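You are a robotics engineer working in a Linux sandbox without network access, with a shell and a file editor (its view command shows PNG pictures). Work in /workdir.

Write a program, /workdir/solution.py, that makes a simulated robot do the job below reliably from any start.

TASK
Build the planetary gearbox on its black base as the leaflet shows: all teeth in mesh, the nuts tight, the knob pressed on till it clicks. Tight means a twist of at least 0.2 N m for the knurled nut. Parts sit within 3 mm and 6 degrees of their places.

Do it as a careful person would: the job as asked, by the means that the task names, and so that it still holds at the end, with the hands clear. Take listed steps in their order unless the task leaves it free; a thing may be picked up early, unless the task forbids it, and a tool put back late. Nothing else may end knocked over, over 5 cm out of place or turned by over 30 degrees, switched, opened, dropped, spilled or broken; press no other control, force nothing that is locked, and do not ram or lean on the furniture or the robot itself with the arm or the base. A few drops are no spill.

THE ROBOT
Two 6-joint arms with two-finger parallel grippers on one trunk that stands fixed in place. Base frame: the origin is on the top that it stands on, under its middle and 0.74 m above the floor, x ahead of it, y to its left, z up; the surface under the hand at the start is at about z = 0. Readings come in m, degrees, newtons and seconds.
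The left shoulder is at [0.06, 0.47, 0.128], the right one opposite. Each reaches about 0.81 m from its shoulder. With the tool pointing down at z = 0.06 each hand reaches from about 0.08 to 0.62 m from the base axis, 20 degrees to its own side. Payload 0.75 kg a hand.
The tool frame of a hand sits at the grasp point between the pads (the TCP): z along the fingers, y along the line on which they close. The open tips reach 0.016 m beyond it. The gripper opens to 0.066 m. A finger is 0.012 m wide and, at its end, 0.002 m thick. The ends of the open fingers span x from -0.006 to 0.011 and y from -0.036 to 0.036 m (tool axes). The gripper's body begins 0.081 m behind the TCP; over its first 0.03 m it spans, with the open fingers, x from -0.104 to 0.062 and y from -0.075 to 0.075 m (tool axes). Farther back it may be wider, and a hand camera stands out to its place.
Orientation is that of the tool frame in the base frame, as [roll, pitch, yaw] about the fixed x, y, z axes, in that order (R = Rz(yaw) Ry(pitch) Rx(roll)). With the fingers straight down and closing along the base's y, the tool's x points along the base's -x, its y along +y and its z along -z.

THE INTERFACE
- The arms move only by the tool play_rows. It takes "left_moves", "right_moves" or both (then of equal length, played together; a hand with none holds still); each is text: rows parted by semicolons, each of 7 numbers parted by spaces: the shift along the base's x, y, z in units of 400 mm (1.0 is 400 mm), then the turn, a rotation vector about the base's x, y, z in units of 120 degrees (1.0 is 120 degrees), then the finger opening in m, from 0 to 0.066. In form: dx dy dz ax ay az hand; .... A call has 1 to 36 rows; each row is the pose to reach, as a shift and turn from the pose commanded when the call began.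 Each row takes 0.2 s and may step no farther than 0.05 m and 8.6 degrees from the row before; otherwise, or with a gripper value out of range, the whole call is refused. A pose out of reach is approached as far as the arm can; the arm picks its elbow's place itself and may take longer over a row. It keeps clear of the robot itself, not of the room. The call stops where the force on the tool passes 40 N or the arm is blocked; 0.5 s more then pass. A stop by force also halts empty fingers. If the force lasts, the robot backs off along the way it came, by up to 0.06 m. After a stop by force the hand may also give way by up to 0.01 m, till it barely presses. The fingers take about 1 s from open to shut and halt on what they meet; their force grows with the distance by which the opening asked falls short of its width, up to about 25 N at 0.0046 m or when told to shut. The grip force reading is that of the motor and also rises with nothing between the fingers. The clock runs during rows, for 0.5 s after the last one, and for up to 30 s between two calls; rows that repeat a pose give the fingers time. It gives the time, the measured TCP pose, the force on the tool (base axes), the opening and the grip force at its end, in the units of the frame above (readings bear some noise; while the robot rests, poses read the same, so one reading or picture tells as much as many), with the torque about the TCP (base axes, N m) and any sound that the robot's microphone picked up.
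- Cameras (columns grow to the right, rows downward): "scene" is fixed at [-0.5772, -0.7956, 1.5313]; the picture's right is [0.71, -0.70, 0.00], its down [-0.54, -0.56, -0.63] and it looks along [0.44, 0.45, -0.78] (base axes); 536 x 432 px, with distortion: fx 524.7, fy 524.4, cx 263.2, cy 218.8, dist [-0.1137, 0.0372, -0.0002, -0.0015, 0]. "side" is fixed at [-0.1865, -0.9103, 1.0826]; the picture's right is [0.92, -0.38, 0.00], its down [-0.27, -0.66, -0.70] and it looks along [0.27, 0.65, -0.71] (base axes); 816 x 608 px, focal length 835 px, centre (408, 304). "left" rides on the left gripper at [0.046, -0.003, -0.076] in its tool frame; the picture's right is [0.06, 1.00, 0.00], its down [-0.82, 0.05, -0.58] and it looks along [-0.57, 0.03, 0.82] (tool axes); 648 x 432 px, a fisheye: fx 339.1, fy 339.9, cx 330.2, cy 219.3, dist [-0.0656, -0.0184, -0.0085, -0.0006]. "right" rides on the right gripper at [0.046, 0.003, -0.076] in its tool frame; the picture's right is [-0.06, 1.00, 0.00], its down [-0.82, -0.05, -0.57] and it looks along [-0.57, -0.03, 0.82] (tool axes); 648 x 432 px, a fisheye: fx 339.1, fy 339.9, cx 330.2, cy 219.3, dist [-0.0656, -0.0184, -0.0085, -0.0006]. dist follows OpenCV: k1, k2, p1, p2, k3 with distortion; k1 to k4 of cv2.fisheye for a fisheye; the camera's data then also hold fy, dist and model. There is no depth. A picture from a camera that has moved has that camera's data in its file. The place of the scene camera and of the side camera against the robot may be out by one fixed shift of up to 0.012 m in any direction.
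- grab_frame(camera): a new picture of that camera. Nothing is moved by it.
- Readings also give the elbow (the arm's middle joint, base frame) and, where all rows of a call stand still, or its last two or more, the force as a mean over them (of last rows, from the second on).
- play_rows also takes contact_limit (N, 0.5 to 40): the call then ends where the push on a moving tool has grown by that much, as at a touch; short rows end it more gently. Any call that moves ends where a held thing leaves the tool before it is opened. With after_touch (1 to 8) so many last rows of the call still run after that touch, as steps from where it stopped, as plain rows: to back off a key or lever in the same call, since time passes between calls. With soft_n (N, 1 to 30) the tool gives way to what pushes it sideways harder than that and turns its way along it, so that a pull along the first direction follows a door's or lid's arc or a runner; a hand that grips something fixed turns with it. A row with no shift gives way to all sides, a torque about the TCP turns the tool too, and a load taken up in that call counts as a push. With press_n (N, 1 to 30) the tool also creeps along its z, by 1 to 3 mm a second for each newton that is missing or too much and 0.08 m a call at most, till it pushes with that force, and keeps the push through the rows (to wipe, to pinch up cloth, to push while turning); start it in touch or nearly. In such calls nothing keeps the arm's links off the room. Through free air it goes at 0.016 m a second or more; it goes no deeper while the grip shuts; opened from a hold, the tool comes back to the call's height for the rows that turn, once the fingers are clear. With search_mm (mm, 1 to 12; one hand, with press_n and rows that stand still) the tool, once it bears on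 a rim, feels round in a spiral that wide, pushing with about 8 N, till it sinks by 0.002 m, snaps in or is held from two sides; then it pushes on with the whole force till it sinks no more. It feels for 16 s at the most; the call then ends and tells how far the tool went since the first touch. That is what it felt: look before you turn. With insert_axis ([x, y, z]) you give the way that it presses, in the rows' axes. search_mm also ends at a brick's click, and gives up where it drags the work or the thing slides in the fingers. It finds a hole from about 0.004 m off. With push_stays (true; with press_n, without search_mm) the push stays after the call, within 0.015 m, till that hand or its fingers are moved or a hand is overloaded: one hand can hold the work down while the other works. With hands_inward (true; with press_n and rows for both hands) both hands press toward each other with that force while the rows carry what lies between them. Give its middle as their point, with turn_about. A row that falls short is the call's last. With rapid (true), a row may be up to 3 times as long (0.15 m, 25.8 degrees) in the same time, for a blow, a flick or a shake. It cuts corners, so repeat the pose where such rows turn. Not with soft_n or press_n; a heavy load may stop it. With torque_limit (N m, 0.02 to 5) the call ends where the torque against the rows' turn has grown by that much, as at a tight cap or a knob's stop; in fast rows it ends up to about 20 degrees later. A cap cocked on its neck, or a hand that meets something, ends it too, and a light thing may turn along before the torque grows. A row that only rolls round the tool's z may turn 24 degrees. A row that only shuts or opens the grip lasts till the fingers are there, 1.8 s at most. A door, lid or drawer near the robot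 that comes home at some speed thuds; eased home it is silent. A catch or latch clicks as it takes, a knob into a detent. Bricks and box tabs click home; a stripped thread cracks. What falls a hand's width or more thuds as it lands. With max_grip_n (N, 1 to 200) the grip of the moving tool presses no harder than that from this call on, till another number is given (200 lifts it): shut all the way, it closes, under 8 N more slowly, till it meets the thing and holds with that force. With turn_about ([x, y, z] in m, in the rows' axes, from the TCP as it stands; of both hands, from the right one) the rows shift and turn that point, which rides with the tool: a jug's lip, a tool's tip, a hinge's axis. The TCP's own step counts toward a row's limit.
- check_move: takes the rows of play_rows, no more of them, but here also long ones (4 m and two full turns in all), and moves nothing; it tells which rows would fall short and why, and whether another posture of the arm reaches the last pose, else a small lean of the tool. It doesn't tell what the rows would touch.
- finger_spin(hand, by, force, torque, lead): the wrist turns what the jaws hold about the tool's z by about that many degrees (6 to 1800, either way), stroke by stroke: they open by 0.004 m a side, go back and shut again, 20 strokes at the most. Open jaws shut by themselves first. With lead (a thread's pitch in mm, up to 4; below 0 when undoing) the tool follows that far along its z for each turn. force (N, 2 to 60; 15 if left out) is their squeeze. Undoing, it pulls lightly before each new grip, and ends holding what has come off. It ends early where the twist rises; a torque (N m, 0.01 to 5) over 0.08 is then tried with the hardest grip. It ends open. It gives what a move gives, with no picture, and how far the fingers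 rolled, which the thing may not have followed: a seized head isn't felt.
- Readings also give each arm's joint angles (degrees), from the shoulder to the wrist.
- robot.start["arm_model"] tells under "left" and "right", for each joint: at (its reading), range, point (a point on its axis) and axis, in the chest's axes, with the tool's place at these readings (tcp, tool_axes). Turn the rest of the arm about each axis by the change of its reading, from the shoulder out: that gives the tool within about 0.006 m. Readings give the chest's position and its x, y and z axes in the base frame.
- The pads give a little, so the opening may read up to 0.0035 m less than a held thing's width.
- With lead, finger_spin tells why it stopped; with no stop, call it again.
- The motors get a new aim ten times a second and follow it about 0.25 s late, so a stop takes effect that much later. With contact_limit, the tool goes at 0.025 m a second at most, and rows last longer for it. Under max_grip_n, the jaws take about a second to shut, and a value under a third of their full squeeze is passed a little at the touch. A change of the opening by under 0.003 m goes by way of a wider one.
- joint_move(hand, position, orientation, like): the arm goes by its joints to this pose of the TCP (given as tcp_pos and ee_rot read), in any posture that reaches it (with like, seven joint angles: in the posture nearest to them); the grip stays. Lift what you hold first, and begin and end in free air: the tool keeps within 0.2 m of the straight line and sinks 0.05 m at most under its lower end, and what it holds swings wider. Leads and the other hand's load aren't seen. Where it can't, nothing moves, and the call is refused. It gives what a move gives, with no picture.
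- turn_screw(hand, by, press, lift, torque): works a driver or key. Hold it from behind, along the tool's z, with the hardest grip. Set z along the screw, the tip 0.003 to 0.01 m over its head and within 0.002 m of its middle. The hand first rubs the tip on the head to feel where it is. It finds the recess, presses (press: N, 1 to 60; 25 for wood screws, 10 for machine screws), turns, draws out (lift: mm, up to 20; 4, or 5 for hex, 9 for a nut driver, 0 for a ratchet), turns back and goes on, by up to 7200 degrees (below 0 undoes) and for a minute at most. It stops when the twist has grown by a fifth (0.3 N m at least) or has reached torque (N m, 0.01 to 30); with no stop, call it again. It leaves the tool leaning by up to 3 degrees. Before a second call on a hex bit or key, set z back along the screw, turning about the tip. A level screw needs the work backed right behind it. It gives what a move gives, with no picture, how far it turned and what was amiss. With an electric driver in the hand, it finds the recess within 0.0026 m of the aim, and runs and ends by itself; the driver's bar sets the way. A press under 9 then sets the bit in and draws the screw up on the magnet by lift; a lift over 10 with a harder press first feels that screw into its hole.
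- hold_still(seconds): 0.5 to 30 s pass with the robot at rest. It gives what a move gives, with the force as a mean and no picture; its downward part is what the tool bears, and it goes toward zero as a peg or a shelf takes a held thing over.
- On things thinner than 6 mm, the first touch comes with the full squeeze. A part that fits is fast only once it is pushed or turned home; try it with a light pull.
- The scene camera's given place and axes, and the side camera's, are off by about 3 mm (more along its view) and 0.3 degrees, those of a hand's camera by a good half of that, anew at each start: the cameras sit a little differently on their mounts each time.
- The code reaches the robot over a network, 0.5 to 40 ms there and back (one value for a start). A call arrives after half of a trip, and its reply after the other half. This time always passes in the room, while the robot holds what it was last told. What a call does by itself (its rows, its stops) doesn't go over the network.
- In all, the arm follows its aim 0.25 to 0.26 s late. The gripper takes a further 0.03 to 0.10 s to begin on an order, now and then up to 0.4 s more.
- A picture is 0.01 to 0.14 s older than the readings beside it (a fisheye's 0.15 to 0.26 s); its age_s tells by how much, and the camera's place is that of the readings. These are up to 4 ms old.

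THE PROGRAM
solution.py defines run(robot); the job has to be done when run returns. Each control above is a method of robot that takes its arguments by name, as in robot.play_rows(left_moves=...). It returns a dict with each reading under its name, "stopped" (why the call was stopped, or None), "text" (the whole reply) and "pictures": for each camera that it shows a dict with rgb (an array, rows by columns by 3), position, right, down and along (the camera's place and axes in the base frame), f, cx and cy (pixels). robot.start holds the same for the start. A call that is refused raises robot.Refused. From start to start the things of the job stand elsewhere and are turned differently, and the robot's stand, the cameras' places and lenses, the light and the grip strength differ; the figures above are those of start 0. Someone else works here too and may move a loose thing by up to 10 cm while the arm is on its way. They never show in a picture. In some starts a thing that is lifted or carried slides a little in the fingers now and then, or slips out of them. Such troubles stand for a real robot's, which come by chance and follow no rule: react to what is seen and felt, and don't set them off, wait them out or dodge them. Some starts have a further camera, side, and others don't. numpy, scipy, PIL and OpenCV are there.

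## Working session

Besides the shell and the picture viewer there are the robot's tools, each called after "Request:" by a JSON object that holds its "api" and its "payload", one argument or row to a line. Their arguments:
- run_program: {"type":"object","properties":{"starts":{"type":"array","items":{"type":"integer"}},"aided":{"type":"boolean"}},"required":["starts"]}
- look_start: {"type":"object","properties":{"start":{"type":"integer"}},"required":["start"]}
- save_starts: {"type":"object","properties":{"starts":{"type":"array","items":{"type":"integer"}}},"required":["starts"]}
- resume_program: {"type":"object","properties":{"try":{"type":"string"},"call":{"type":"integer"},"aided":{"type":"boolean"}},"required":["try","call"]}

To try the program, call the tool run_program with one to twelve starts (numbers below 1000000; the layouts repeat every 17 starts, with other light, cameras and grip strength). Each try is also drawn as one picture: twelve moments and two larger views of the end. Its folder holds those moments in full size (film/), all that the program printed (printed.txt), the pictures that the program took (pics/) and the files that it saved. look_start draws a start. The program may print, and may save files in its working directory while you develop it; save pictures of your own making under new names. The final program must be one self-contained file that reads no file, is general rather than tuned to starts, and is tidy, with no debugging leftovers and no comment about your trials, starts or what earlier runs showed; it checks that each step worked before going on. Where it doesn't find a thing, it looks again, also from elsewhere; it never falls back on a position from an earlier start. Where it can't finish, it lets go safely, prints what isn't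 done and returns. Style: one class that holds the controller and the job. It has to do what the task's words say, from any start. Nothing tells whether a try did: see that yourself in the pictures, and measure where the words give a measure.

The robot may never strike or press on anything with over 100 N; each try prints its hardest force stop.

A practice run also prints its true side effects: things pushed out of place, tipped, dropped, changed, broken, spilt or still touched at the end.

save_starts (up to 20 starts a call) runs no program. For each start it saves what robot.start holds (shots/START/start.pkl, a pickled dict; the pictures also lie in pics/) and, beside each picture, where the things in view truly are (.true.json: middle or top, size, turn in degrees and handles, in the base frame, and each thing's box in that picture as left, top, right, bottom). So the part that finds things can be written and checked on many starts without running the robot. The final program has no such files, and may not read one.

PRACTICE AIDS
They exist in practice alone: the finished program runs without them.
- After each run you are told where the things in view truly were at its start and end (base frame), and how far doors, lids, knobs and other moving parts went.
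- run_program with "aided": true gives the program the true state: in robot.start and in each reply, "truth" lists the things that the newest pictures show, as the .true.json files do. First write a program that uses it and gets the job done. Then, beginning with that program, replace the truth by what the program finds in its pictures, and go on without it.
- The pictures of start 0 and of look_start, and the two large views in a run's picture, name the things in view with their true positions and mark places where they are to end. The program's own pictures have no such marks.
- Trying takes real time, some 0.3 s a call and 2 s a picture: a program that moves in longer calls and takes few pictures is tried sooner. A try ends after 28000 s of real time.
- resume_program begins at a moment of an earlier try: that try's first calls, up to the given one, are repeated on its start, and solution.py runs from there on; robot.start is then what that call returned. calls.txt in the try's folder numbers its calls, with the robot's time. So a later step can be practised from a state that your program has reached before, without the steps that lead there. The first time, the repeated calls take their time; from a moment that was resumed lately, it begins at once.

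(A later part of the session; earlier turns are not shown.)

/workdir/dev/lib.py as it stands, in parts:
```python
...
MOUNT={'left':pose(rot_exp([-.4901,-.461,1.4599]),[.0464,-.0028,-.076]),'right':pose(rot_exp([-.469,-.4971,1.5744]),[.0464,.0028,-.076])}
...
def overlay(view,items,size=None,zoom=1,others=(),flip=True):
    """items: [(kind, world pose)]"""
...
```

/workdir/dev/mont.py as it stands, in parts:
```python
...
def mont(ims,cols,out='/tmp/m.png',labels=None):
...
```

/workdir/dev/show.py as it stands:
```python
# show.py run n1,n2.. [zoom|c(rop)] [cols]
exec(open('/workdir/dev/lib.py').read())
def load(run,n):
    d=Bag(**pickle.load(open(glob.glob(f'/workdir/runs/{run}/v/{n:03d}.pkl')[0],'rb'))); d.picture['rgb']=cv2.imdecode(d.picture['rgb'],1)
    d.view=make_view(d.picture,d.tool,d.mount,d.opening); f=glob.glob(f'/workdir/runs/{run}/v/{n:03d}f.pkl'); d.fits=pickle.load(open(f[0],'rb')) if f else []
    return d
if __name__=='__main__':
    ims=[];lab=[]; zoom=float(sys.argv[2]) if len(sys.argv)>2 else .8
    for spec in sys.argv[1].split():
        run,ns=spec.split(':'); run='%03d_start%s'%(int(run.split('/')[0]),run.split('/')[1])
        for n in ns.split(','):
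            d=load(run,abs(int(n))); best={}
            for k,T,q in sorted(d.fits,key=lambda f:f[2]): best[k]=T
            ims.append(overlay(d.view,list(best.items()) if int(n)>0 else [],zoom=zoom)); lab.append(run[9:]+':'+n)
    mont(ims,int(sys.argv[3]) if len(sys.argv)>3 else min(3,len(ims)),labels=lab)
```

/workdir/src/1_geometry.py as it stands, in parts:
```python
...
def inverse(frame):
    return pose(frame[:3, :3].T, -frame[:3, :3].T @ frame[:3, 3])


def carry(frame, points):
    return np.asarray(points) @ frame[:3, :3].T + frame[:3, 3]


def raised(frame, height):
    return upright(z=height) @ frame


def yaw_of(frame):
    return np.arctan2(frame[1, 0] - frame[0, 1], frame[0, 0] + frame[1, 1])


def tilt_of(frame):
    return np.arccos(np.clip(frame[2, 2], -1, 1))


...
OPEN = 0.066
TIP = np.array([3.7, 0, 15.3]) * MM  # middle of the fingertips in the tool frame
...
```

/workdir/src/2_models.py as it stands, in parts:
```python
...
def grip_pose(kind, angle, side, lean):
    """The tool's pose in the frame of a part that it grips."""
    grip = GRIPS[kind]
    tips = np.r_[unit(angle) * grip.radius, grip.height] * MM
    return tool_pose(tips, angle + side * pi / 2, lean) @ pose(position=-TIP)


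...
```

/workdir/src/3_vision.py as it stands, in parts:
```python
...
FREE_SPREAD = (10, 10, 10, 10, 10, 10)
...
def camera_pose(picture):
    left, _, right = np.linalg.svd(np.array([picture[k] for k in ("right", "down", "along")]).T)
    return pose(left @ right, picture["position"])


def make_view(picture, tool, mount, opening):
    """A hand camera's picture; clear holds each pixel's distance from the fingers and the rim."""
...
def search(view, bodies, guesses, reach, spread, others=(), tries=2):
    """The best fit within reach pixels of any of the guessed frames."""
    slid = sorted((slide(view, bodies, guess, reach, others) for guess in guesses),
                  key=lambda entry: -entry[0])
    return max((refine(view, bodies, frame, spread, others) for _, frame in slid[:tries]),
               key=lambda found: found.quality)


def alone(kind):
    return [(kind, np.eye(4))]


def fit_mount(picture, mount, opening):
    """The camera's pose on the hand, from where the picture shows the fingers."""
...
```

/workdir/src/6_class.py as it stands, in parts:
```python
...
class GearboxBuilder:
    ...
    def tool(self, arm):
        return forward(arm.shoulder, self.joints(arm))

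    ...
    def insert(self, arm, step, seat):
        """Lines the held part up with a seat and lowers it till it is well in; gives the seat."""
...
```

Request:
{"api": "run_program", "payload": {
  "starts": [100,101,102,103,108,111,112,113,114,116]
}}

```text
start 100: the program ran to its end; ended at 1445 s after 1039 calls; force stops 0; side effects: none; picture: runs/027_start100/film.png
truly, at the start (base frame, m): bronze bush middle [0.489, -0.08, 0.008], turned 115.0 degrees; output carrier middle [0.233, 0.184, 0.017], turned 100.0 degrees; middle carrier middle [0.352, -0.174, 0.019], turned 92.0 degrees; planet gear middle [0.123, 0.326, 0.008], turned -91.0 degrees; planet gear middle [0.331, 0.3, 0.008], turned 155.0 degrees; planet gear middle [0.271, 0.283, 0.008], turned 98.0 degrees; planet gear middle [0.171, -0.136, 0.008], turned 175.0 degrees; planet gear middle [0.177, -0.37, 0.008], turned 9.0 degrees; planet gear middle [0.248, -0.147, 0.008], turned 119.0 degrees; ring gear middle [0.438, 0.387, 0.012], turned -86.0 degrees; ring gear middle [0.348, -0.313, 0.012], turned -57.0 degrees; sun gear middle [0.296, -0.074, 0.026], turned -51.0 degrees; gearbox cover middle [0.464, 0.238, 0.009], turned -6.0 degrees; knurled nut middle [0.228, 0.111, 0.008], turned 129.0 degrees; knurled nut middle [0.495, -0.023, 0.008], turned -7.0 degrees; knurled nut middle [0.496, 0.045, 0.008], turned 42.0 degrees
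truly, at the end (base frame, m): bronze bush middle [0.348, 0.05, 0.024], turned 83.0 degrees; output carrier middle [0.352, 0.057, 0.035], turned 60.0 degrees; middle carrier middle [0.351, 0.044, 0.055], turned -58.0 degrees; planet gear middle [0.363, 0.077, 0.045], turned 44.0 degrees; planet gear middle [0.363, 0.024, 0.045], turned 106.0 degrees; planet gear middle [0.318, 0.05, 0.045], turned 134.0 degrees; planet gear middle [0.363, 0.025, 0.067], turned -168.0 degrees; planet gear middle [0.317, 0.049, 0.067], turned 131.0 degrees; planet gear middle [0.362, 0.077, 0.067], turned -139.0 degrees; ring gear middle [0.357, 0.05, 0.042], turned -90.0 degrees; ring gear middle [0.357, 0.05, 0.066], turned -90.0 degrees; sun gear middle [0.348, 0.05, 0.084], turned -53.0 degrees; gearbox cover middle [0.364, 0.05, 0.087], turned -90.0 degrees; knurled nut middle [0.315, 0.106, 0.092], turned 175.0 degrees; knurled nut middle [0.316, -0.006, 0.092], turned -68.0 degrees; knurled nut middle [0.413, 0.05, 0.092], turned -1.0 degrees
The gearbox is built.

start 101: the program ran to its end; ended at 1833 s after 1302 calls; force stops 0; side effects: none; picture: runs/027_start101/film.png
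truly, at the start (base frame, m): bronze bush middle [0.242, 0.088, 0.008], turned -66.0 degrees; output carrier middle [0.232, -0.116, 0.017], turned -70.0 degrees; middle carrier middle [0.485, -0.031, 0.019], turned 151.0 degrees; planet gear middle [0.29, 0.235, 0.008], turned -5.0 degrees; planet gear middle [0.177, 0.17, 0.008], turned -98.0 degrees; planet gear middle [0.167, 0.039, 0.008], turned 10.0 degrees; planet gear middle [0.248, -0.217, 0.008], turned -17.0 degrees; planet gear middle [0.464, -0.213, 0.008], turned -24.0 degrees; planet gear middle [0.347, -0.238, 0.008], turned 106.0 degrees; ring gear middle [0.364, 0.393, 0.012], turned -46.0 degrees; ring gear middle [0.277, -0.369, 0.012], turned -166.0 degrees; sun gear middle [0.097, -0.101, 0.026], turned 46.0 degrees; gearbox cover middle [0.413, 0.175, 0.009], turned 2.0 degrees; knurled nut middle [0.299, 0.035, 0.008], turned -177.0 degrees; knurled nut middle [0.456, 0.068, 0.008], turned -68.0 degrees; knurled nut middle [0.455, -0.128, 0.008], turned 10.0 degrees
truly, at the end (base frame, m): bronze bush middle [0.348, -0.05, 0.024], turned -144.0 degrees; output carrier middle [0.352, -0.057, 0.035], turned -57.0 degrees; middle carrier middle [0.341, -0.051, 0.055], turned -168.0 degrees; planet gear middle [0.357, -0.021, 0.067], turned 110.0 degrees; planet gear middle [0.319, -0.056, 0.067], turned 171.0 degrees; planet gear middle [0.368, -0.072, 0.067], turned 52.0 degrees; planet gear middle [0.361, -0.023, 0.045], turned -21.0 degrees; planet gear middle [0.364, -0.075, 0.045], turned 69.0 degrees; planet gear middle [0.318, -0.052, 0.045], turned -111.0 degrees; ring gear middle [0.343, -0.058, 0.066], turned 150.0 degrees; ring gear middle [0.343, -0.058, 0.042], turned 150.0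 degrees; sun gear middle [0.347, -0.05, 0.084], turned 18.0 degrees; gearbox cover middle [0.339, -0.064, 0.087], turned 150.0 degrees; knurled nut middle [0.413, -0.05, 0.092], turned 177.0 degrees; knurled nut middle [0.315, 0.006, 0.092], turned -98.0 degrees; knurled nut middle [0.316, -0.106, 0.092], turned 0.0 degrees
Trying again: the bush sits badly in the fingers.
Trying again: the bush is not where it was.
Trying again: the bush is not where it was.
Trying again: the bush does not go in.
Trying again: the cover does not go in.
The gearbox is built.

start 102: the program ran to its end; ended at 1960 s after 1338 calls; force stops 0; side effects: none; picture: runs/027_start102/film.png
truly, at the start (base frame, m): bronze bush middle [0.1, -0.136, 0.008], turned -148.0 degrees; output carrier middle [-0.082, 0.175, 0.017], turned 107.0 degrees; middle carrier middle [0.34, -0.013, 0.019], turned 155.0 degrees; planet gear middle [0.092, 0.154, 0.008], turned 130.0 degrees; planet gear middle [0.145, 0.258, 0.008], turned -30.0 degrees; planet gear middle [0.297, 0.131, 0.008], turned 176.0 degrees; planet gear middle [0.063, -0.074, 0.008], turned -2.0 degrees; planet gear middle [-0.015, -0.116, 0.008], turned -28.0 degrees; planet gear middle [0.22, -0.229, 0.008], turned 107.0 degrees; ring gear middle [0.221, 0.378, 0.012], turned -1.0 degrees; ring gear middle [0.215, -0.38, 0.012], turned -15.0 degrees; sun gear middle [0.404, -0.361, 0.026], turned 142.0 degrees; gearbox cover middle [0.295, 0.231, 0.009], turned -1.0 degrees; knurled nut middle [0.238, -0.171, 0.008], turned 25.0 degrees; knurled nut middle [0.225, 0.083, 0.008], turned 148.0 degrees; knurled nut middle [0.157, -0.159, 0.008], turned 2.0 degrees
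truly, at the end (base frame, m): bronze bush middle [0.198, -0.05, 0.024], turned -118.0 degrees; output carrier middle [0.191, -0.05, 0.035], turned -176.0 degrees; middle carrier middle [0.191, -0.051, 0.055], turned -175.0 degrees; planet gear middle [0.092, 0.154, 0.008], turned 130.0 degrees; planet gear middle [0.145, 0.258, 0.008], turned -30.0 degrees; planet gear middle [0.169, -0.052, 0.045], turned 48.0 degrees; planet gear middle [0.063, -0.074, 0.008], turned -2.0 degrees; planet gear middle [0.215, -0.075, 0.045], turned 169.0 degrees; planet gear middle [0.212, -0.023, 0.045], turned 108.0 degrees; ring gear middle [0.251, 0.279, 0.02], turned -18.0 degrees; ring gear middle [0.208, -0.048, 0.042], turned -76.0 degrees; sun gear middle [0.404, -0.361, 0.026], turned 142.0 degrees; gearbox cover middle [0.296, 0.23, 0.009], turned -1.0 degrees; knurled nut middle [0.238, -0.171, 0.008], turned 25.0 degrees; knurled nut middle [0.225, 0.083, 0.008], turned 148.0 degrees; knurled nut middle [0.157, -0.159, 0.008], turned 2.0 degrees
Trying again: the ring is not between the fingers.
Trying again: the ring is not where it was.
Trying again: the ring is not where it was.
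Trying again: the ring is not where it was.
Trying again: the ring is not where it was.
Trying again: the ring is not where it was.
Trying again: the ring is not where it was.
Trying again: the ring is not where it was.
Trying again: the ring is not where it was.
Trying again: the ring is not where it was.
Trying again: the ring is not where it was.
Trying again: the ring is not where it was.
Trying again: the ring is not where it was.
Trying again: the ring is not where it was.
Stopped: the ring could not be put in.
Not fitted: ring, planet, planet, planet, sun, cover, nut, nut, nut, knob.

start 103: the program ran to its end; ended at 1560 s after 1142 calls; force stops 0; side effects: none; picture: runs/027_start103/film.png
truly, at the start (base frame, m): bronze bush middle [0.063, 0.25, 0.008], turned -175.0 degrees; output carrier middle [0.223, 0.077, 0.017], turned 79.0 degrees; middle carrier middle [0.387, -0.137, 0.019], turned -120.0 degrees; planet gear middle [0.478, 0.076, 0.008], turned -81.0 degrees; planet gear middle [0.136, 0.323, 0.008], turned 116.0 degrees; planet gear middle [0.209, 0.291, 0.008], turned -11.0 degrees; planet gear middle [0.512, -0.204, 0.008], turned -83.0 degrees; planet gear middle [0.172, -0.206, 0.008], turned 178.0 degrees; planet gear middle [0.17, -0.104, 0.008], turned 179.0 degrees; ring gear middle [0.488, 0.477, 0.012], turned 72.0 degrees; ring gear middle [0.326, -0.321, 0.012], turned 42.0 degrees; sun gear middle [0.177, -0.313, 0.026], turned -80.0 degrees; gearbox cover middle [0.332, 0.263, 0.009], turned -118.0 degrees; knurled nut middle [0.488, -0.074, 0.008], turned 30.0 degrees; knurled nut middle [0.493, -0.018, 0.008], turned 133.0 degrees; knurled nut middle [0.396, -0.062, 0.008], turned -169.0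 degrees
truly, at the end (base frame, m): bronze bush middle [0.348, 0.05, 0.024], turned -122.0 degrees; output carrier middle [0.352, 0.056, 0.035], turned 58.0 degrees; middle carrier middle [0.351, 0.043, 0.055], turned -70.0 degrees; planet gear middle [0.362, 0.023, 0.045], turned 111.0 degrees; planet gear middle [0.318, 0.055, 0.067], turned -173.0 degrees; planet gear middle [0.318, 0.051, 0.045], turned 49.0 degrees; planet gear middle [0.368, 0.073, 0.067], turned -54.0 degrees; planet gear middle [0.358, 0.021, 0.067], turned 35.0 degrees; planet gear middle [0.364, 0.075, 0.045], turned 140.0 degrees; ring gear middle [0.343, 0.058, 0.042], turned 30.0 degrees; ring gear middle [0.343, 0.058, 0.066], turned 30.0 degrees; sun gear middle [0.348, 0.05, 0.084], turned -132.0 degrees; gearbox cover middle [0.365, 0.05, 0.087], turned -90.0 degrees; knurled nut middle [0.315, 0.106, 0.092], turned 36.0 degrees; knurled nut middle [0.413, 0.05, 0.092], turned 125.0 degrees; knurled nut middle [0.316, -0.006, 0.092], turned 59.0 degrees
Trying again: the planet is not where it was.
The gearbox is built.

start 108: the program ran to its end; ended at 1706 s after 1272 calls; force stops 0; side effects: none; picture: runs/027_start108/film.png
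truly, at the start (base frame, m): bronze bush middle [0.431, 0.095, 0.008], turned 105.0 degrees; output carrier middle [0.159, 0.192, 0.017], turned -34.0 degrees; middle carrier middle [0.352, -0.132, 0.019], turned 87.0 degrees; planet gear middle [0.221, 0.047, 0.008], turned -110.0 degrees; planet gear middle [0.245, 0.112, 0.008], turned 27.0 degrees; planet gear middle [0.158, 0.362, 0.008], turned 17.0 degrees; planet gear middle [0.117, -0.184, 0.008], turned 54.0 degrees; planet gear middle [0.113, -0.1, 0.008], turned 168.0 degrees; planet gear middle [0.067, -0.298, 0.008], turned -29.0 degrees; ring gear middle [0.366, 0.454, 0.012], turned -50.0 degrees; ring gear middle [0.342, -0.288, 0.012], turned -82.0 degrees; sun gear middle [0.513, 0.015, 0.026], turned -11.0 degrees; gearbox cover middle [0.461, 0.234, 0.009], turned -9.0 degrees; knurled nut middle [0.204, -0.066, 0.008], turned 22.0 degrees; knurled nut middle [0.467, -0.05, 0.008], turned -88.0 degrees; knurled nut middle [0.501, -0.196, 0.008], turned 164.0 degrees
truly, at the end (base frame, m): bronze bush middle [0.348, 0.0, 0.024], turned 32.0 degrees; output carrier middle [0.352, -0.006, 0.035], turned -60.0 degrees; middle carrier middle [0.352, 0.007, 0.055], turned 62.0 degrees; planet gear middle [0.364, -0.025, 0.067], turned -139.0 degrees; planet gear middle [0.363, 0.026, 0.045], turned -16.0 degrees; planet gear middle [0.362, 0.027, 0.067], turned 129.0 degrees; planet gear middle [0.364, -0.026, 0.045], turned 102.0 degrees; planet gear middle [0.319, -0.001, 0.067], turned 99.0 degrees; planet gear middle [0.318, 0.0, 0.045], turned -106.0 degrees; ring gear middle [0.358, 0.0, 0.066], turned -90.0 degrees; ring gear middle [0.358, 0.0, 0.042], turned -90.0 degrees; sun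 gear middle [0.348, 0.0, 0.084], turned 10.0 degrees; gearbox cover middle [0.34, 0.014, 0.087], turned 30.0 degrees; knurled nut middle [0.315, -0.056, 0.092], turned -28.0 degrees; knurled nut middle [0.413, 0.0, 0.092], turned -135.0 degrees; knurled nut middle [0.315, 0.056, 0.092], turned 179.0 degrees
The gearbox is built.

start 111: the program ran to its end; ended at 1389 s after 1018 calls; force stops 0; side effects: none; picture: runs/027_start111/film.png
truly, at the start (base frame, m): bronze bush middle [0.168, -0.053, 0.008], turned 133.0 degrees; output carrier middle [0.327, 0.078, 0.017], turned -111.0 degrees; middle carrier middle [0.397, -0.438, 0.019], turned 6.0 degrees; planet gear middle [0.45, 0.062, 0.008], turned 45.0 degrees; planet gear middle [0.274, 0.263, 0.008], turned -141.0 degrees; planet gear middle [0.223, 0.198, 0.008], turned -153.0 degrees; planet gear middle [0.349, -0.222, 0.008], turned -166.0 degrees; planet gear middle [0.302, -0.381, 0.008], turned 123.0 degrees; planet gear middle [0.407, -0.252, 0.008], turned 161.0 degrees; ring gear middle [0.415, 0.244, 0.012], turned -81.0 degrees; ring gear middle [0.556, -0.386, 0.012], turned -170.0 degrees; sun gear middle [0.094, -0.16, 0.026], turned -36.0 degrees; gearbox cover middle [0.47, 0.181, 0.009], turned 0.0 degrees; knurled nut middle [0.484, -0.054, 0.008], turned 106.0 degrees; knurled nut middle [0.225, -0.13, 0.008], turned 57.0 degrees; knurled nut middle [0.177, -0.213, 0.008], turned 173.0 degrees
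truly, at the end (base frame, m): bronze bush middle [0.348, -0.05, 0.024], turned 84.0 degrees; output carrier middle [0.351, -0.056, 0.035], turned -61.0 degrees; middle carrier middle [0.352, -0.043, 0.055], turned 59.0 degrees; planet gear middle [0.318, -0.049, 0.067], turned 167.0 degrees; planet gear middle [0.364, -0.024, 0.067], turned -44.0 degrees; planet gear middle [0.362, -0.076, 0.067], turned -11.0 degrees; planet gear middle [0.363, -0.023, 0.045], turned -135.0 degrees; planet gear middle [0.363, -0.075, 0.045], turned -136.0 degrees; planet gear middle [0.318, -0.049, 0.045], turned -13.0 degrees; ring gear middle [0.358, -0.05, 0.066], turned -90.0 degrees; ring gear middle [0.343, -0.058, 0.042], turned 150.0 degrees; sun gear middle [0.348, -0.05, 0.084], turned -65.0 degrees; gearbox cover middle [0.34, -0.036, 0.087], turned 30.0 degrees; knurled nut middle [0.413, -0.05, 0.092], turned 100.0 degrees; knurled nut middle [0.316, -0.106, 0.092], turned -17.0 degrees; knurled nut middle [0.315, 0.006, 0.092], turned 152.0 degrees
Trying again: the ring is not where it was.
The gearbox is built.

start 112: the program ran to its end; ended at 1415 s after 1037 calls; force stops 0; side effects: none; picture: runs/027_start112/film.png
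truly, at the start (base frame, m): bronze bush middle [0.32, 0.072, 0.008], turned 14.0 degrees; output carrier middle [0.13, 0.22, 0.017], turned 35.0 degrees; middle carrier middle [0.397, -0.355, 0.019], turned -180.0 degrees; planet gear middle [0.169, -0.075, 0.008], turned 54.0 degrees; planet gear middle [0.083, 0.334, 0.008], turned -63.0 degrees; planet gear middle [0.232, 0.154, 0.008], turned -93.0 degrees; planet gear middle [0.302, -0.331, 0.008], turned -130.0 degrees; planet gear middle [0.17, -0.164, 0.008], turned 103.0 degrees; planet gear middle [0.283, -0.255, 0.008], turned 26.0 degrees; ring gear middle [0.309, 0.31, 0.012], turned -88.0 degrees; ring gear middle [0.235, -0.497, 0.012], turned 55.0 degrees; sun gear middle [0.218, 0.077, 0.026], turned -74.0 degrees; gearbox cover middle [0.42, 0.181, 0.009], turned 0.0 degrees; knurled nut middle [0.413, -0.234, 0.008], turned 60.0 degrees; knurled nut middle [0.276, -0.18, 0.008], turned 72.0 degrees; knurled nut middle [0.436, -0.084, 0.008], turned -59.0 degrees
truly, at the end (base frame, m): bronze bush middle [0.298, -0.05, 0.024], turned -163.0 degrees; output carrier middle [0.302, -0.044, 0.035], turned 56.0 degrees; middle carrier middle [0.291, -0.052, 0.055], turned -166.0 degrees; planet gear middle [0.307, -0.021, 0.067], turned 46.0 degrees; planet gear middle [0.269, -0.058, 0.067], turned 47.0 degrees; planet gear middle [0.319, -0.072, 0.067], turned -103.0 degrees; planet gear middle [0.311, -0.078, 0.045], turned -36.0 degrees; planet gear middle [0.315, -0.025, 0.045], turned 112.0 degrees; planet gear middle [0.268, -0.048, 0.045], turned -7.0 degrees; ring gear middle [0.308, -0.05, 0.066], turned -90.0 degrees; ring gear middle [0.293, -0.059, 0.042], turned 150.0 degrees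; sun gear middle [0.298, -0.05, 0.084], turned -93.0 degrees; gearbox cover middle [0.29, -0.036, 0.087], turned 30.0 degrees; knurled nut middle [0.265, -0.106, 0.092], turned 23.0 degrees; knurled nut middle [0.363, -0.05, 0.092], turned 40.0 degrees; knurled nut middle [0.265, 0.006, 0.092], turned -133.0 degrees
Trying again: the ring is not where it was.
The gearbox is built.

start 113: the program ran to its end; ended at 1352 s after 978 calls; force stops 0; side effects: none; picture: runs/027_start113/film.png
truly, at the start (base frame, m): bronze bush middle [0.339, 0.077, 0.008], turned -90.0 degrees; output carrier middle [0.16, 0.118, 0.017], turned 115.0 degrees; middle carrier middle [0.259, -0.265, 0.019], turned 84.0 degrees; planet gear middle [0.119, -0.102, 0.008], turned -38.0 degrees; planet gear middle [0.216, 0.202, 0.008], turned 150.0 degrees; planet gear middle [0.046, 0.227, 0.008], turned -108.0 degrees; planet gear middle [0.123, -0.31, 0.008], turned -70.0 degrees; planet gear middle [0.016, -0.329, 0.008], turned -18.0 degrees; planet gear middle [0.146, -0.19, 0.008], turned -6.0 degrees; ring gear middle [0.339, 0.366, 0.012], turned -23.0 degrees; ring gear middle [0.245, -0.464, 0.012], turned 38.0 degrees; sun gear middle [0.38, -0.017, 0.026], turned 107.0 degrees; gearbox cover middle [0.37, 0.181, 0.009], turned 0.0 degrees; knurled nut middle [0.348, -0.184, 0.008], turned -122.0 degrees; knurled nut middle [0.371, -0.292, 0.008], turned 111.0 degrees; knurled nut middle [0.445, -0.312, 0.008], turned 155.0 degrees
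truly, at the end (base frame, m): bronze bush middle [0.248, -0.05, 0.024], turned 119.0 degrees; output carrier middle [0.24, -0.05, 0.035], turned 178.0 degrees; middle carrier middle [0.24, -0.049, 0.055], turned 173.0 degrees; planet gear middle [0.262, -0.077, 0.045], turned 49.0 degrees; planet gear middle [0.218, -0.046, 0.067], turned -122.0 degrees; planet gear middle [0.266, -0.026, 0.067], turned 28.0 degrees; planet gear middle [0.264, -0.024, 0.045], turned -73.0 degrees; planet gear middle [0.26, -0.078, 0.067], turned -31.0 degrees; planet gear middle [0.218, -0.049, 0.045], turned -101.0 degrees; ring gear middle [0.258, -0.05, 0.042], turned -90.0 degrees; ring gear middle [0.243, -0.058, 0.066], turned 150.0 degrees; sun gear middle [0.248, -0.05, 0.084], turned 123.0 degrees; gearbox cover middle [0.24, -0.035, 0.087], turned 30.0 degrees; knurled nut middle [0.313, -0.05, 0.092], turned -157.0 degrees; knurled nut middle [0.216, 0.006, 0.092], turned 124.0 degrees; knurled nut middle [0.216, -0.106, 0.092], turned -76.0 degrees
The gearbox is built.

start 114: the program ran to its end; ended at 1485 s after 1071 calls; force stops 0; side effects: none; picture: runs/027_start114/film.png
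truly, at the start (base frame, m): bronze bush middle [0.282, 0.074, 0.008], turned 171.0 degrees; output carrier middle [0.123, 0.158, 0.017], turned -76.0 degrees; middle carrier middle [0.458, -0.144, 0.019], turned -52.0 degrees; planet gear middle [0.177, 0.324, 0.008], turned -89.0 degrees; planet gear middle [0.187, 0.011, 0.008], turned 154.0 degrees; planet gear middle [0.497, -0.016, 0.008], turned 178.0 degrees; planet gear middle [0.145, -0.343, 0.008], turned 178.0 degrees; planet gear middle [0.125, -0.075, 0.008], turned -15.0 degrees; planet gear middle [0.21, -0.414, 0.008], turned -36.0 degrees; ring gear middle [0.375, 0.391, 0.012], turned -141.0 degrees; ring gear middle [0.399, -0.324, 0.012], turned -152.0 degrees; sun gear middle [0.069, -0.186, 0.026], turned 21.0 degrees; gearbox cover middle [0.436, 0.17, 0.009], turned -16.0 degrees; knurled nut middle [0.37, 0.045, 0.008], turned -94.0 degrees; knurled nut middle [0.267, -0.185, 0.008], turned -87.0 degrees; knurled nut middle [0.655, -0.289, 0.008], turned 126.0 degrees
truly, at the end (base frame, m): bronze bush middle [0.348, -0.05, 0.024], turned 123.0 degrees; output carrier middle [0.34, -0.05, 0.035], turned -179.0 degrees; middle carrier middle [0.352, -0.056, 0.055], turned -57.0 degrees; planet gear middle [0.361, -0.023, 0.067], turned 39.0 degrees; planet gear middle [0.362, -0.024, 0.045], turned 131.0 degrees; planet gear middle [0.318, -0.052, 0.067], turned -112.0 degrees; planet gear middle [0.364, -0.075, 0.067], turned 68.0 degrees; planet gear middle [0.318, -0.05, 0.045], turned -107.0 degrees; planet gear middle [0.363, -0.076, 0.045], turned -106.0 degrees; ring gear middle [0.357, -0.05, 0.066], turned -90.0 degrees; ring gear middle [0.358, -0.05, 0.042], turned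 -90.0 degrees; sun gear middle [0.348, -0.05, 0.084], turned -17.0 degrees; gearbox cover middle [0.34, -0.064, 0.087], turned 150.0 degrees; knurled nut middle [0.315, 0.006, 0.092], turned -12.0 degrees; knurled nut middle [0.316, -0.106, 0.092], turned -124.0 degrees; knurled nut middle [0.413, -0.05, 0.092], turned 12.0 degrees
The gearbox is built.

start 116: the program ran to its end; ended at 1562 s after 1157 calls; force stops 0; side effects: none; picture: runs/027_start116/film.png
truly, at the start (base frame, m): bronze bush middle [0.002, 0.116, 0.008], turned -14.0 degrees; output carrier middle [0.434, -0.044, 0.017], turned 175.0 degrees; middle carrier middle [0.143, -0.25, 0.019], turned -7.0 degrees; planet gear middle [0.416, 0.099, 0.008], turned -20.0 degrees; planet gear middle [0.3, 0.417, 0.008], turned 4.0 degrees; planet gear middle [0.162, 0.37, 0.008], turned 177.0 degrees; planet gear middle [-0.006, -0.257, 0.008], turned -127.0 degrees; planet gear middle [0.25, 0.152, 0.008], turned -160.0 degrees; planet gear middle [0.284, -0.177, 0.008], turned -143.0 degrees; ring gear middle [0.324, 0.292, 0.012], turned -117.0 degrees; ring gear middle [0.322, -0.314, 0.012], turned 172.0 degrees; sun gear middle [0.204, -0.332, 0.026], turned 93.0 degrees; gearbox cover middle [0.437, 0.243, 0.009], turned 6.0 degrees; knurled nut middle [0.113, -0.098, 0.008], turned -28.0 degrees; knurled nut middle [0.44, -0.212, 0.008], turned 178.0 degrees; knurled nut middle [0.443, -0.287, 0.008], turned 18.0 degrees
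truly, at the end (base frame, m): bronze bush middle [0.298, 0.0, 0.024], turned -84.0 degrees; middle carrier middle [0.302, -0.006, 0.055], turned -58.0 degrees; planet gear middle [0.268, 0.0, 0.045], turned -166.0 degrees; planet gear middle [0.312, 0.026, 0.045], turned -108.0 degrees; planet gear middle [0.268, -0.001, 0.067], turned -138.0 degrees; planet gear middle [0.313, -0.026, 0.045], turned 74.0 degrees; planet gear middle [0.312, 0.027, 0.067], turned 160.0 degrees; planet gear middle [0.314, -0.025, 0.067], turned 131.0 degrees; ring gear middle [0.308, 0.0, 0.042], turned -90.0 degrees; ring gear middle [0.293, -0.009, 0.066], turned 150.0 degrees; sun gear middle [0.298, 0.0, 0.084], turned 128.0 degrees; gearbox cover middle [0.29, 0.014, 0.087], turned 30.0 degrees; knurled nut middle [0.265, -0.056, 0.092], turned -107.0 degrees; knurled nut middle [0.265, 0.056, 0.092], turned 135.0 degrees; knurled nut middle [0.363, 0.0, 0.092], turned 19.0 degrees; drive knob middle [0.298, 0.0, 0.113], turned 4.0 degrees
Trying again: the bush does not go in.
Trying again: the planet is not where it was.
The gearbox is built.
```

```bash
cd /workdir; ls runs/027_start102 runs/027_start102/film; ls runs/027_start102/pics | wc -l; ls runs/027_start102/pics | head -5; head -c 600 runs/027_start102/calls.txt; grep -n "grab_frame" runs/027_start102/calls.txt | sed -n 15,75p | awk '{printf "%s ", $0}' | cut -c1-3000
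```

```text
runs/027_start102:
calls.txt
film
film.png
pics
printed.txt
solution.py

runs/027_start102/film:
00_0s.png
01_51s.png
02_109s.png
03_172s.png
04_268s.png
05_410s.png
06_663s.png
07_844s.png
08_1039s.png
09_1319s.png
10_1623s.png
11_1960s.png
682
000_left.json
000_left.png
000_right.json
000_right.png
000_scene.json
1 0.1 s grab_frame
2 0.9 s joint_move
3 0.9 s grab_frame
4 1.7 s joint_move
5 5.2 s play_rows
6 8.2 s play_rows
7 9.2 s hold_still
8 9.2 s grab_frame
9 11.6 s play_rows
10 12.7 s hold_still
11 12.7 s grab_frame
12 14.6 s play_rows
13 15.6 s hold_still
14 15.6 s grab_frame
15 19.3 s play_rows
16 20.4 s hold_still
17 20.4 s grab_frame
18 22.3 s play_rows
19 23.3 s hold_still
20 23.4 s grab_frame
21 25.7 s play_rows
22 26.7 s hold_still
23 26.7 s grab_frame
24 29.1 s play_rows
25 30.1 s hold_still
26 30.1 s grab_frame
27 32.1 s play_rows
28 33.1 s hold_still
29 33.1 s grab_frame
30 35.0 s play_ro45:45 53.7 s grab_frame 48:48 57.1 s grab_frame 51:51 60.5 s grab_frame 54:54 63.5 s grab_frame 57:57 66.5 s grab_frame 62:62 82.9 s grab_frame 65:65 85.8 s grab_frame 72:72 93.5 s grab_frame 75:75 97.3 s grab_frame 80:80 103.2 s grab_frame 87:87 110.6 s grab_frame 92:92 116.8 s grab_frame 98:98 129.6 s grab_frame 101:101 132.9 s grab_frame 105:105 137.3 s grab_frame 109:109 144.6 s grab_frame 116:116 152.6 s grab_frame 123:123 159.6 s grab_frame 128:128 166.8 s grab_frame 133:133 176.6 s grab_frame 136:136 179.7 s grab_frame 142:142 186.4 s grab_frame 146:146 194.0 s grab_frame 164:164 214.1 s grab_frame 167:167 217.2 s grab_frame 204:204 258.8 s grab_frame 207:207 262.7 s grab_frame 228:228 285.9 s grab_frame 231:231 288.9 s grab_frame 253:253 313.4 s grab_frame 256:256 316.4 s grab_frame 291:291 355.8 s grab_frame 296:296 362.3 s grab_frame 300:300 369.3 s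 grab_frame 303:303 372.2 s grab_frame 308:308 377.5 s grab_frame 311:311 381.1 s grab_frame 314:314 384.5 s grab_frame 320:320 390.7 s grab_frame 325:325 396.9 s grab_frame 331:331 408.3 s grab_frame 334:334 411.2 s grab_frame 340:340 417.7 s grab_frame 343:343 423.7 s grab_frame 346:346 427.0 s grab_frame 354:354 435.5 s grab_frame 359:359 443.0 s grab_frame 366:366 461.5 s grab_frame 369:369 464.5 s grab_frame 374:374 470.0 s grab_frame 378:378 479.1 s grab_frame 383:383 485.0 s grab_frame 404:404 509.9 s grab_frame 407:407 512.7 s grab_frame 419:419 526.2 s grab_frame 424:424 532.3 s grab_frame 428:428 537.9 s grab_frame 431:431 541.2 s grab_frame 440:440 551.3 s grab_frame 443:443 555.5 s grab_frame 447:447 560.6 s grab_frame 
```

View /workdir/runs/027_start102/film.png

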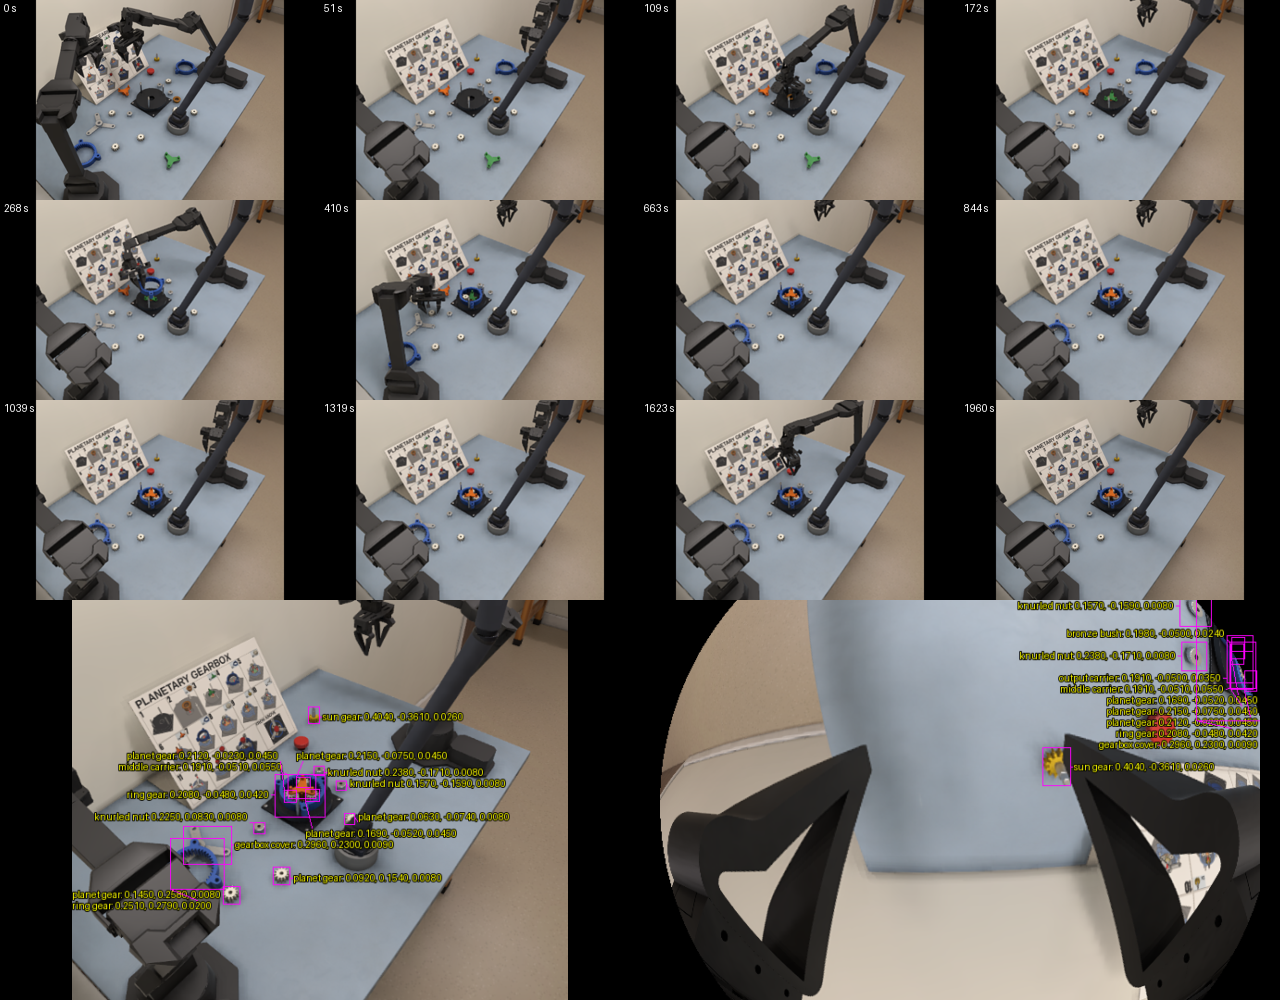

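```bash
cd /workdir && ls runs/027_start102/pics | grep png | sed -n 38,105p | tr '\n' ' '; cat runs/027_start102/pics/040_*.json | head -c 900; cat dev/mont.py
```

```text
1029_right.png 1032_right.png 1035_right.png 103_right.png 1043_left.png 1049_left.png 1053_left.png 1059_left.png 1062_left.png 1065_left.png 1068_left.png 1071_left.png 1074_left.png 1077_left.png 1080_left.png 1083_left.png 1086_left.png 1089_left.png 1093_right.png 1096_right.png 1099_right.png 109_right.png 1103_right.png 1106_right.png 1109_right.png 1112_right.png 1115_right.png 1118_right.png 1121_right.png 1124_right.png 1127_right.png 1130_right.png 1137_left.png 1144_left.png 1147_left.png 1150_left.png 1153_left.png 1156_left.png 1159_left.png 1162_left.png 1165_left.png 1168_left.png 1171_left.png 1174_left.png 1178_right.png 117_left.png 1181_right.png 1184_right.png 1187_right.png 1190_right.png 1193_right.png 1196_right.png 1199_right.png 1202_right.png 1205_right.png 1208_right.png 120_left.png 1212_right.png 1215_right.png 1221_left.png 1227_left.png 1232_left.png 1238_left.png 1241_left.png 1244_left.png 1247_left.png 1250_left.png 1254_left.png import sys,cv2,numpy as np
def mont(ims,cols,out='/tmp/m.png',labels=None):
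    h=max(i.shape[0] for i in ims); w=max(i.shape[1] for i in ims)
    rows=(len(ims)+cols-1)//cols
    M=np.zeros((rows*h,cols*w,3),np.uint8)
    for k,i in enumerate(ims):
        if i.ndim==2: i=np.dstack([i]*3)
        i=np.ascontiguousarray(i)
        if labels: cv2.putText(i,str(labels[k]),(4,16),0,.5,(0,0,255),1)
        M[k//cols*h:k//cols*h+i.shape[0],k%cols*w:k%cols*w+i.shape[1]]=i
    cv2.imwrite(out,M)
if __name__=='__main__':
    fs=sys.argv[2:]
    mont([cv2.imread(f) for f in fs],int(sys.argv[1]),labels=[f.split('/')[-1] for f in fs])cat: 'runs/027_start102/pics/040_*.json': No such file or directory
```

```bash
cd /workdir && cat > dev/pics.py <<'E'
# pics.py run t0 t1 [zoom] [cols] : hand pictures of a clean run between two robot times
import sys,glob,cv2,json,re
sys.path.insert(0,'/workdir/dev')
from mont import mont
def grabs(run):
    d=f'/workdir/runs/{run}'
    T=[(int(l.split()[0]),float(l.split()[1])) for l in open(d+'/calls.txt') if 'grab_frame' in l]
    F=sorted((f for f in glob.glob(d+'/pics/*.png') if not f.split('/')[-1].startswith('000')),key=lambda f:int(f.split('/')[-1].split('_')[0]))
    assert len(T)==len(F),(len(T),len(F)); return [(c,t,f) for (c,t),f in zip(T,F)]
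if __name__=='__main__':
    a=sys.argv; G=[g for g in grabs(a[1]) if any(float(x.split('-')[0])<=g[1]<=float(x.split('-')[1]) for x in a[2].split(','))]; z=float(a[3])
    mont([cv2.resize(cv2.imread(f)[::-1,::-1],None,fx=z,fy=z,interpolation=cv2.INTER_AREA) for c,t,f in G],int(a[4]),labels=[f'c{c} t{t:.0f}' for c,t,f in G])
E
python dev/pics.py 027_start102 185-370,550-600 0.6 4
```

```text
(no output)
```

View /tmp/m.png

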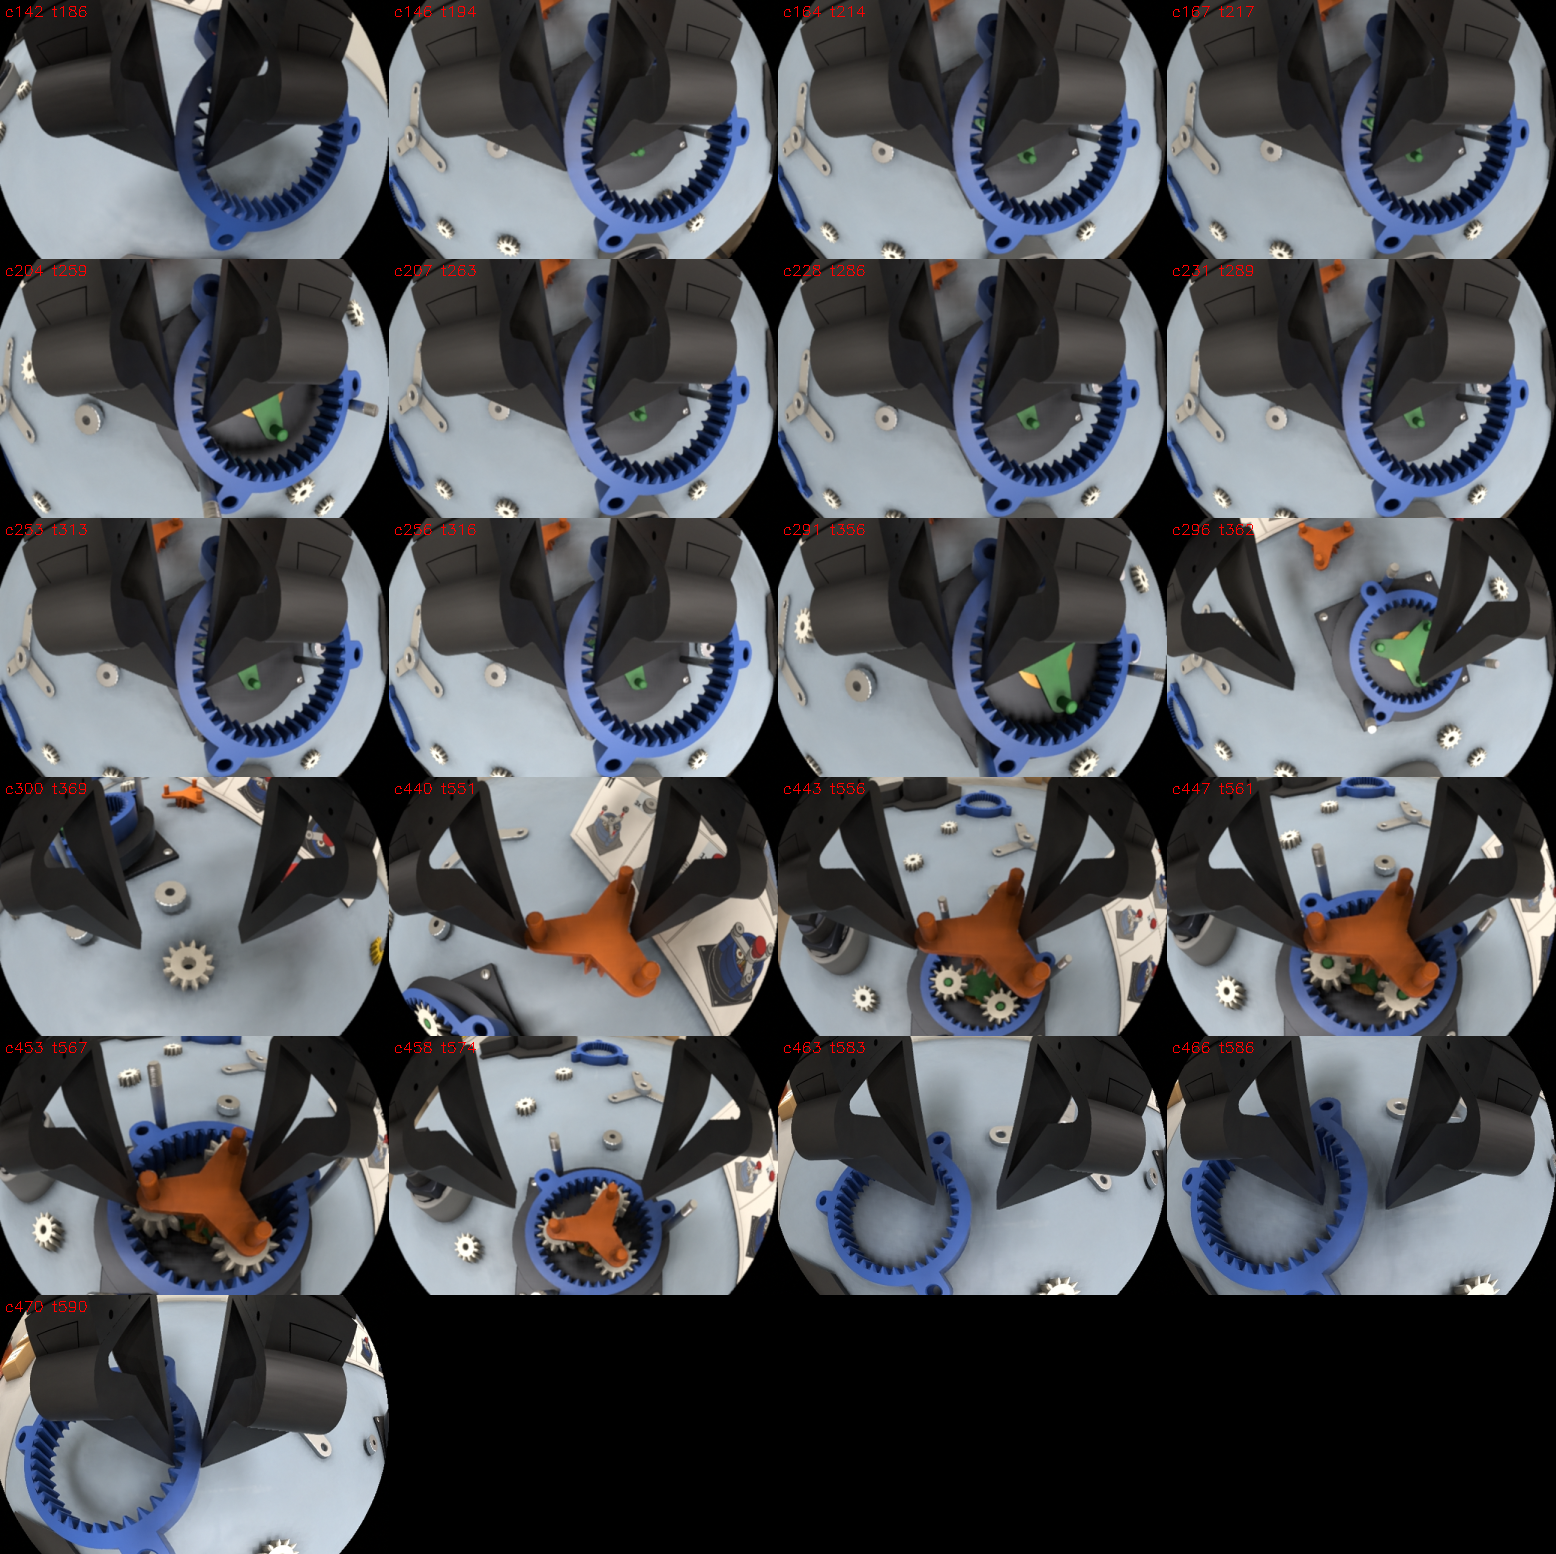

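```bash
cd /workdir/dev && cat > clean.py <<'E'
from show import *
from pics import grabs
def cpic(f):
    j=json.load(open(f[:-4]+'.json')); j['rgb']=cv2.imread(f)[:,:,::-1].copy(); return j
def cview(run,call,opening,_m={}):
    G=grabs(run); f=[g[2] for g in G if g[0]==call][0]; hand=f.split('_')[-1][:-4]; p=cpic(f)
    if (run,hand) not in _m: _m[run,hand]=fit_mount(cpic([g[2] for g in G if hand in g[2]][0]),MOUNT[hand],OPEN).pose
    return make_view(p,camera_pose(p)@inverse(MOUNT[hand]),_m[run,hand],opening)
E
cat > t_r102.py <<'E'
from clean import *
run='027_start102'; ims=[]
for c,o in (133,.0313),(136,.0313),(142,.012),(146,.012),(167,.012),(204,.012):
    v=cview(run,c,o); r=[]
    for a in range(0,120,5):
        for side in 1,-1:
            f=search(v,alone('ring'),[raised(v.tool@inverse(grip_pose('ring',rad(a),side,rad(l))),-.04*(c==133)) for l in (-16,-8,0,8,16)],30,FREE_SPREAD)
            g=inverse(f.pose)@v.tool; t=carry(g,TIP); r.append((round(f.quality,2),round(deg(np.arctan2(t[1],t[0]))%120),f.pose))
    r.sort(key=lambda x:-x[0]); seen={}
    for q,a,T in r: seen.setdefault(round(a/3)*3,(float(q),a))
    print(c,list(seen.values())[:6],'ring yaw',deg(yaw_of(r[0][2])).round(1)%120, 'tilt',deg(tilt_of(r[0][2])).round(1),r[0][2][:3,3]*1e3); ims.append(overlay(v,[('ring',r[0][2])],zoom=.8))
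mont(ims,3)
E
python t_r102.py
```

```text
133 [(0.54, 64), (0.42, 14), (0.42, 24), (0.42, 54), (0.41, 74), (0.4, 34)] ring yaw 72.5 tilt 1.6 [ 206.55 -387.18   -2.09]
136 [(0.55, 64), (0.44, 14), (0.44, 44), (0.44, 54), (0.43, 4), (0.43, 24)] ring yaw 72.2 tilt 1.5 [ 207.43 -389.43   -1.43]
142 [(0.16, 65), (0.15, 48), (0.15, 58), (0.14, 10), (0.14, 19), (0.14, 69)] ring yaw 83.0 tilt 16.0 [ 211.66 -381.26   49.52]
146 [(0.14, 66), (0.13, 38), (0.13, 48), (0.12, 8), (0.12, 15), (0.12, 36)] ring yaw 6.2 tilt 27.8 [189.11 -42.84 117.42]
167 [(0.16, 64), (0.15, 8), (0.15, 16), (0.15, 38), (0.15, 48), (0.15, 75)] ring yaw 12.1 tilt 34.5 [189.89 -43.46 111.74]
204 [(0.19, 65), (0.16, 6), (0.15, 48), (0.15, 55), (0.15, 71), (0.14, 26)] ring yaw 12.1 tilt 24.0 [191.11 -43.79  54.79]
```

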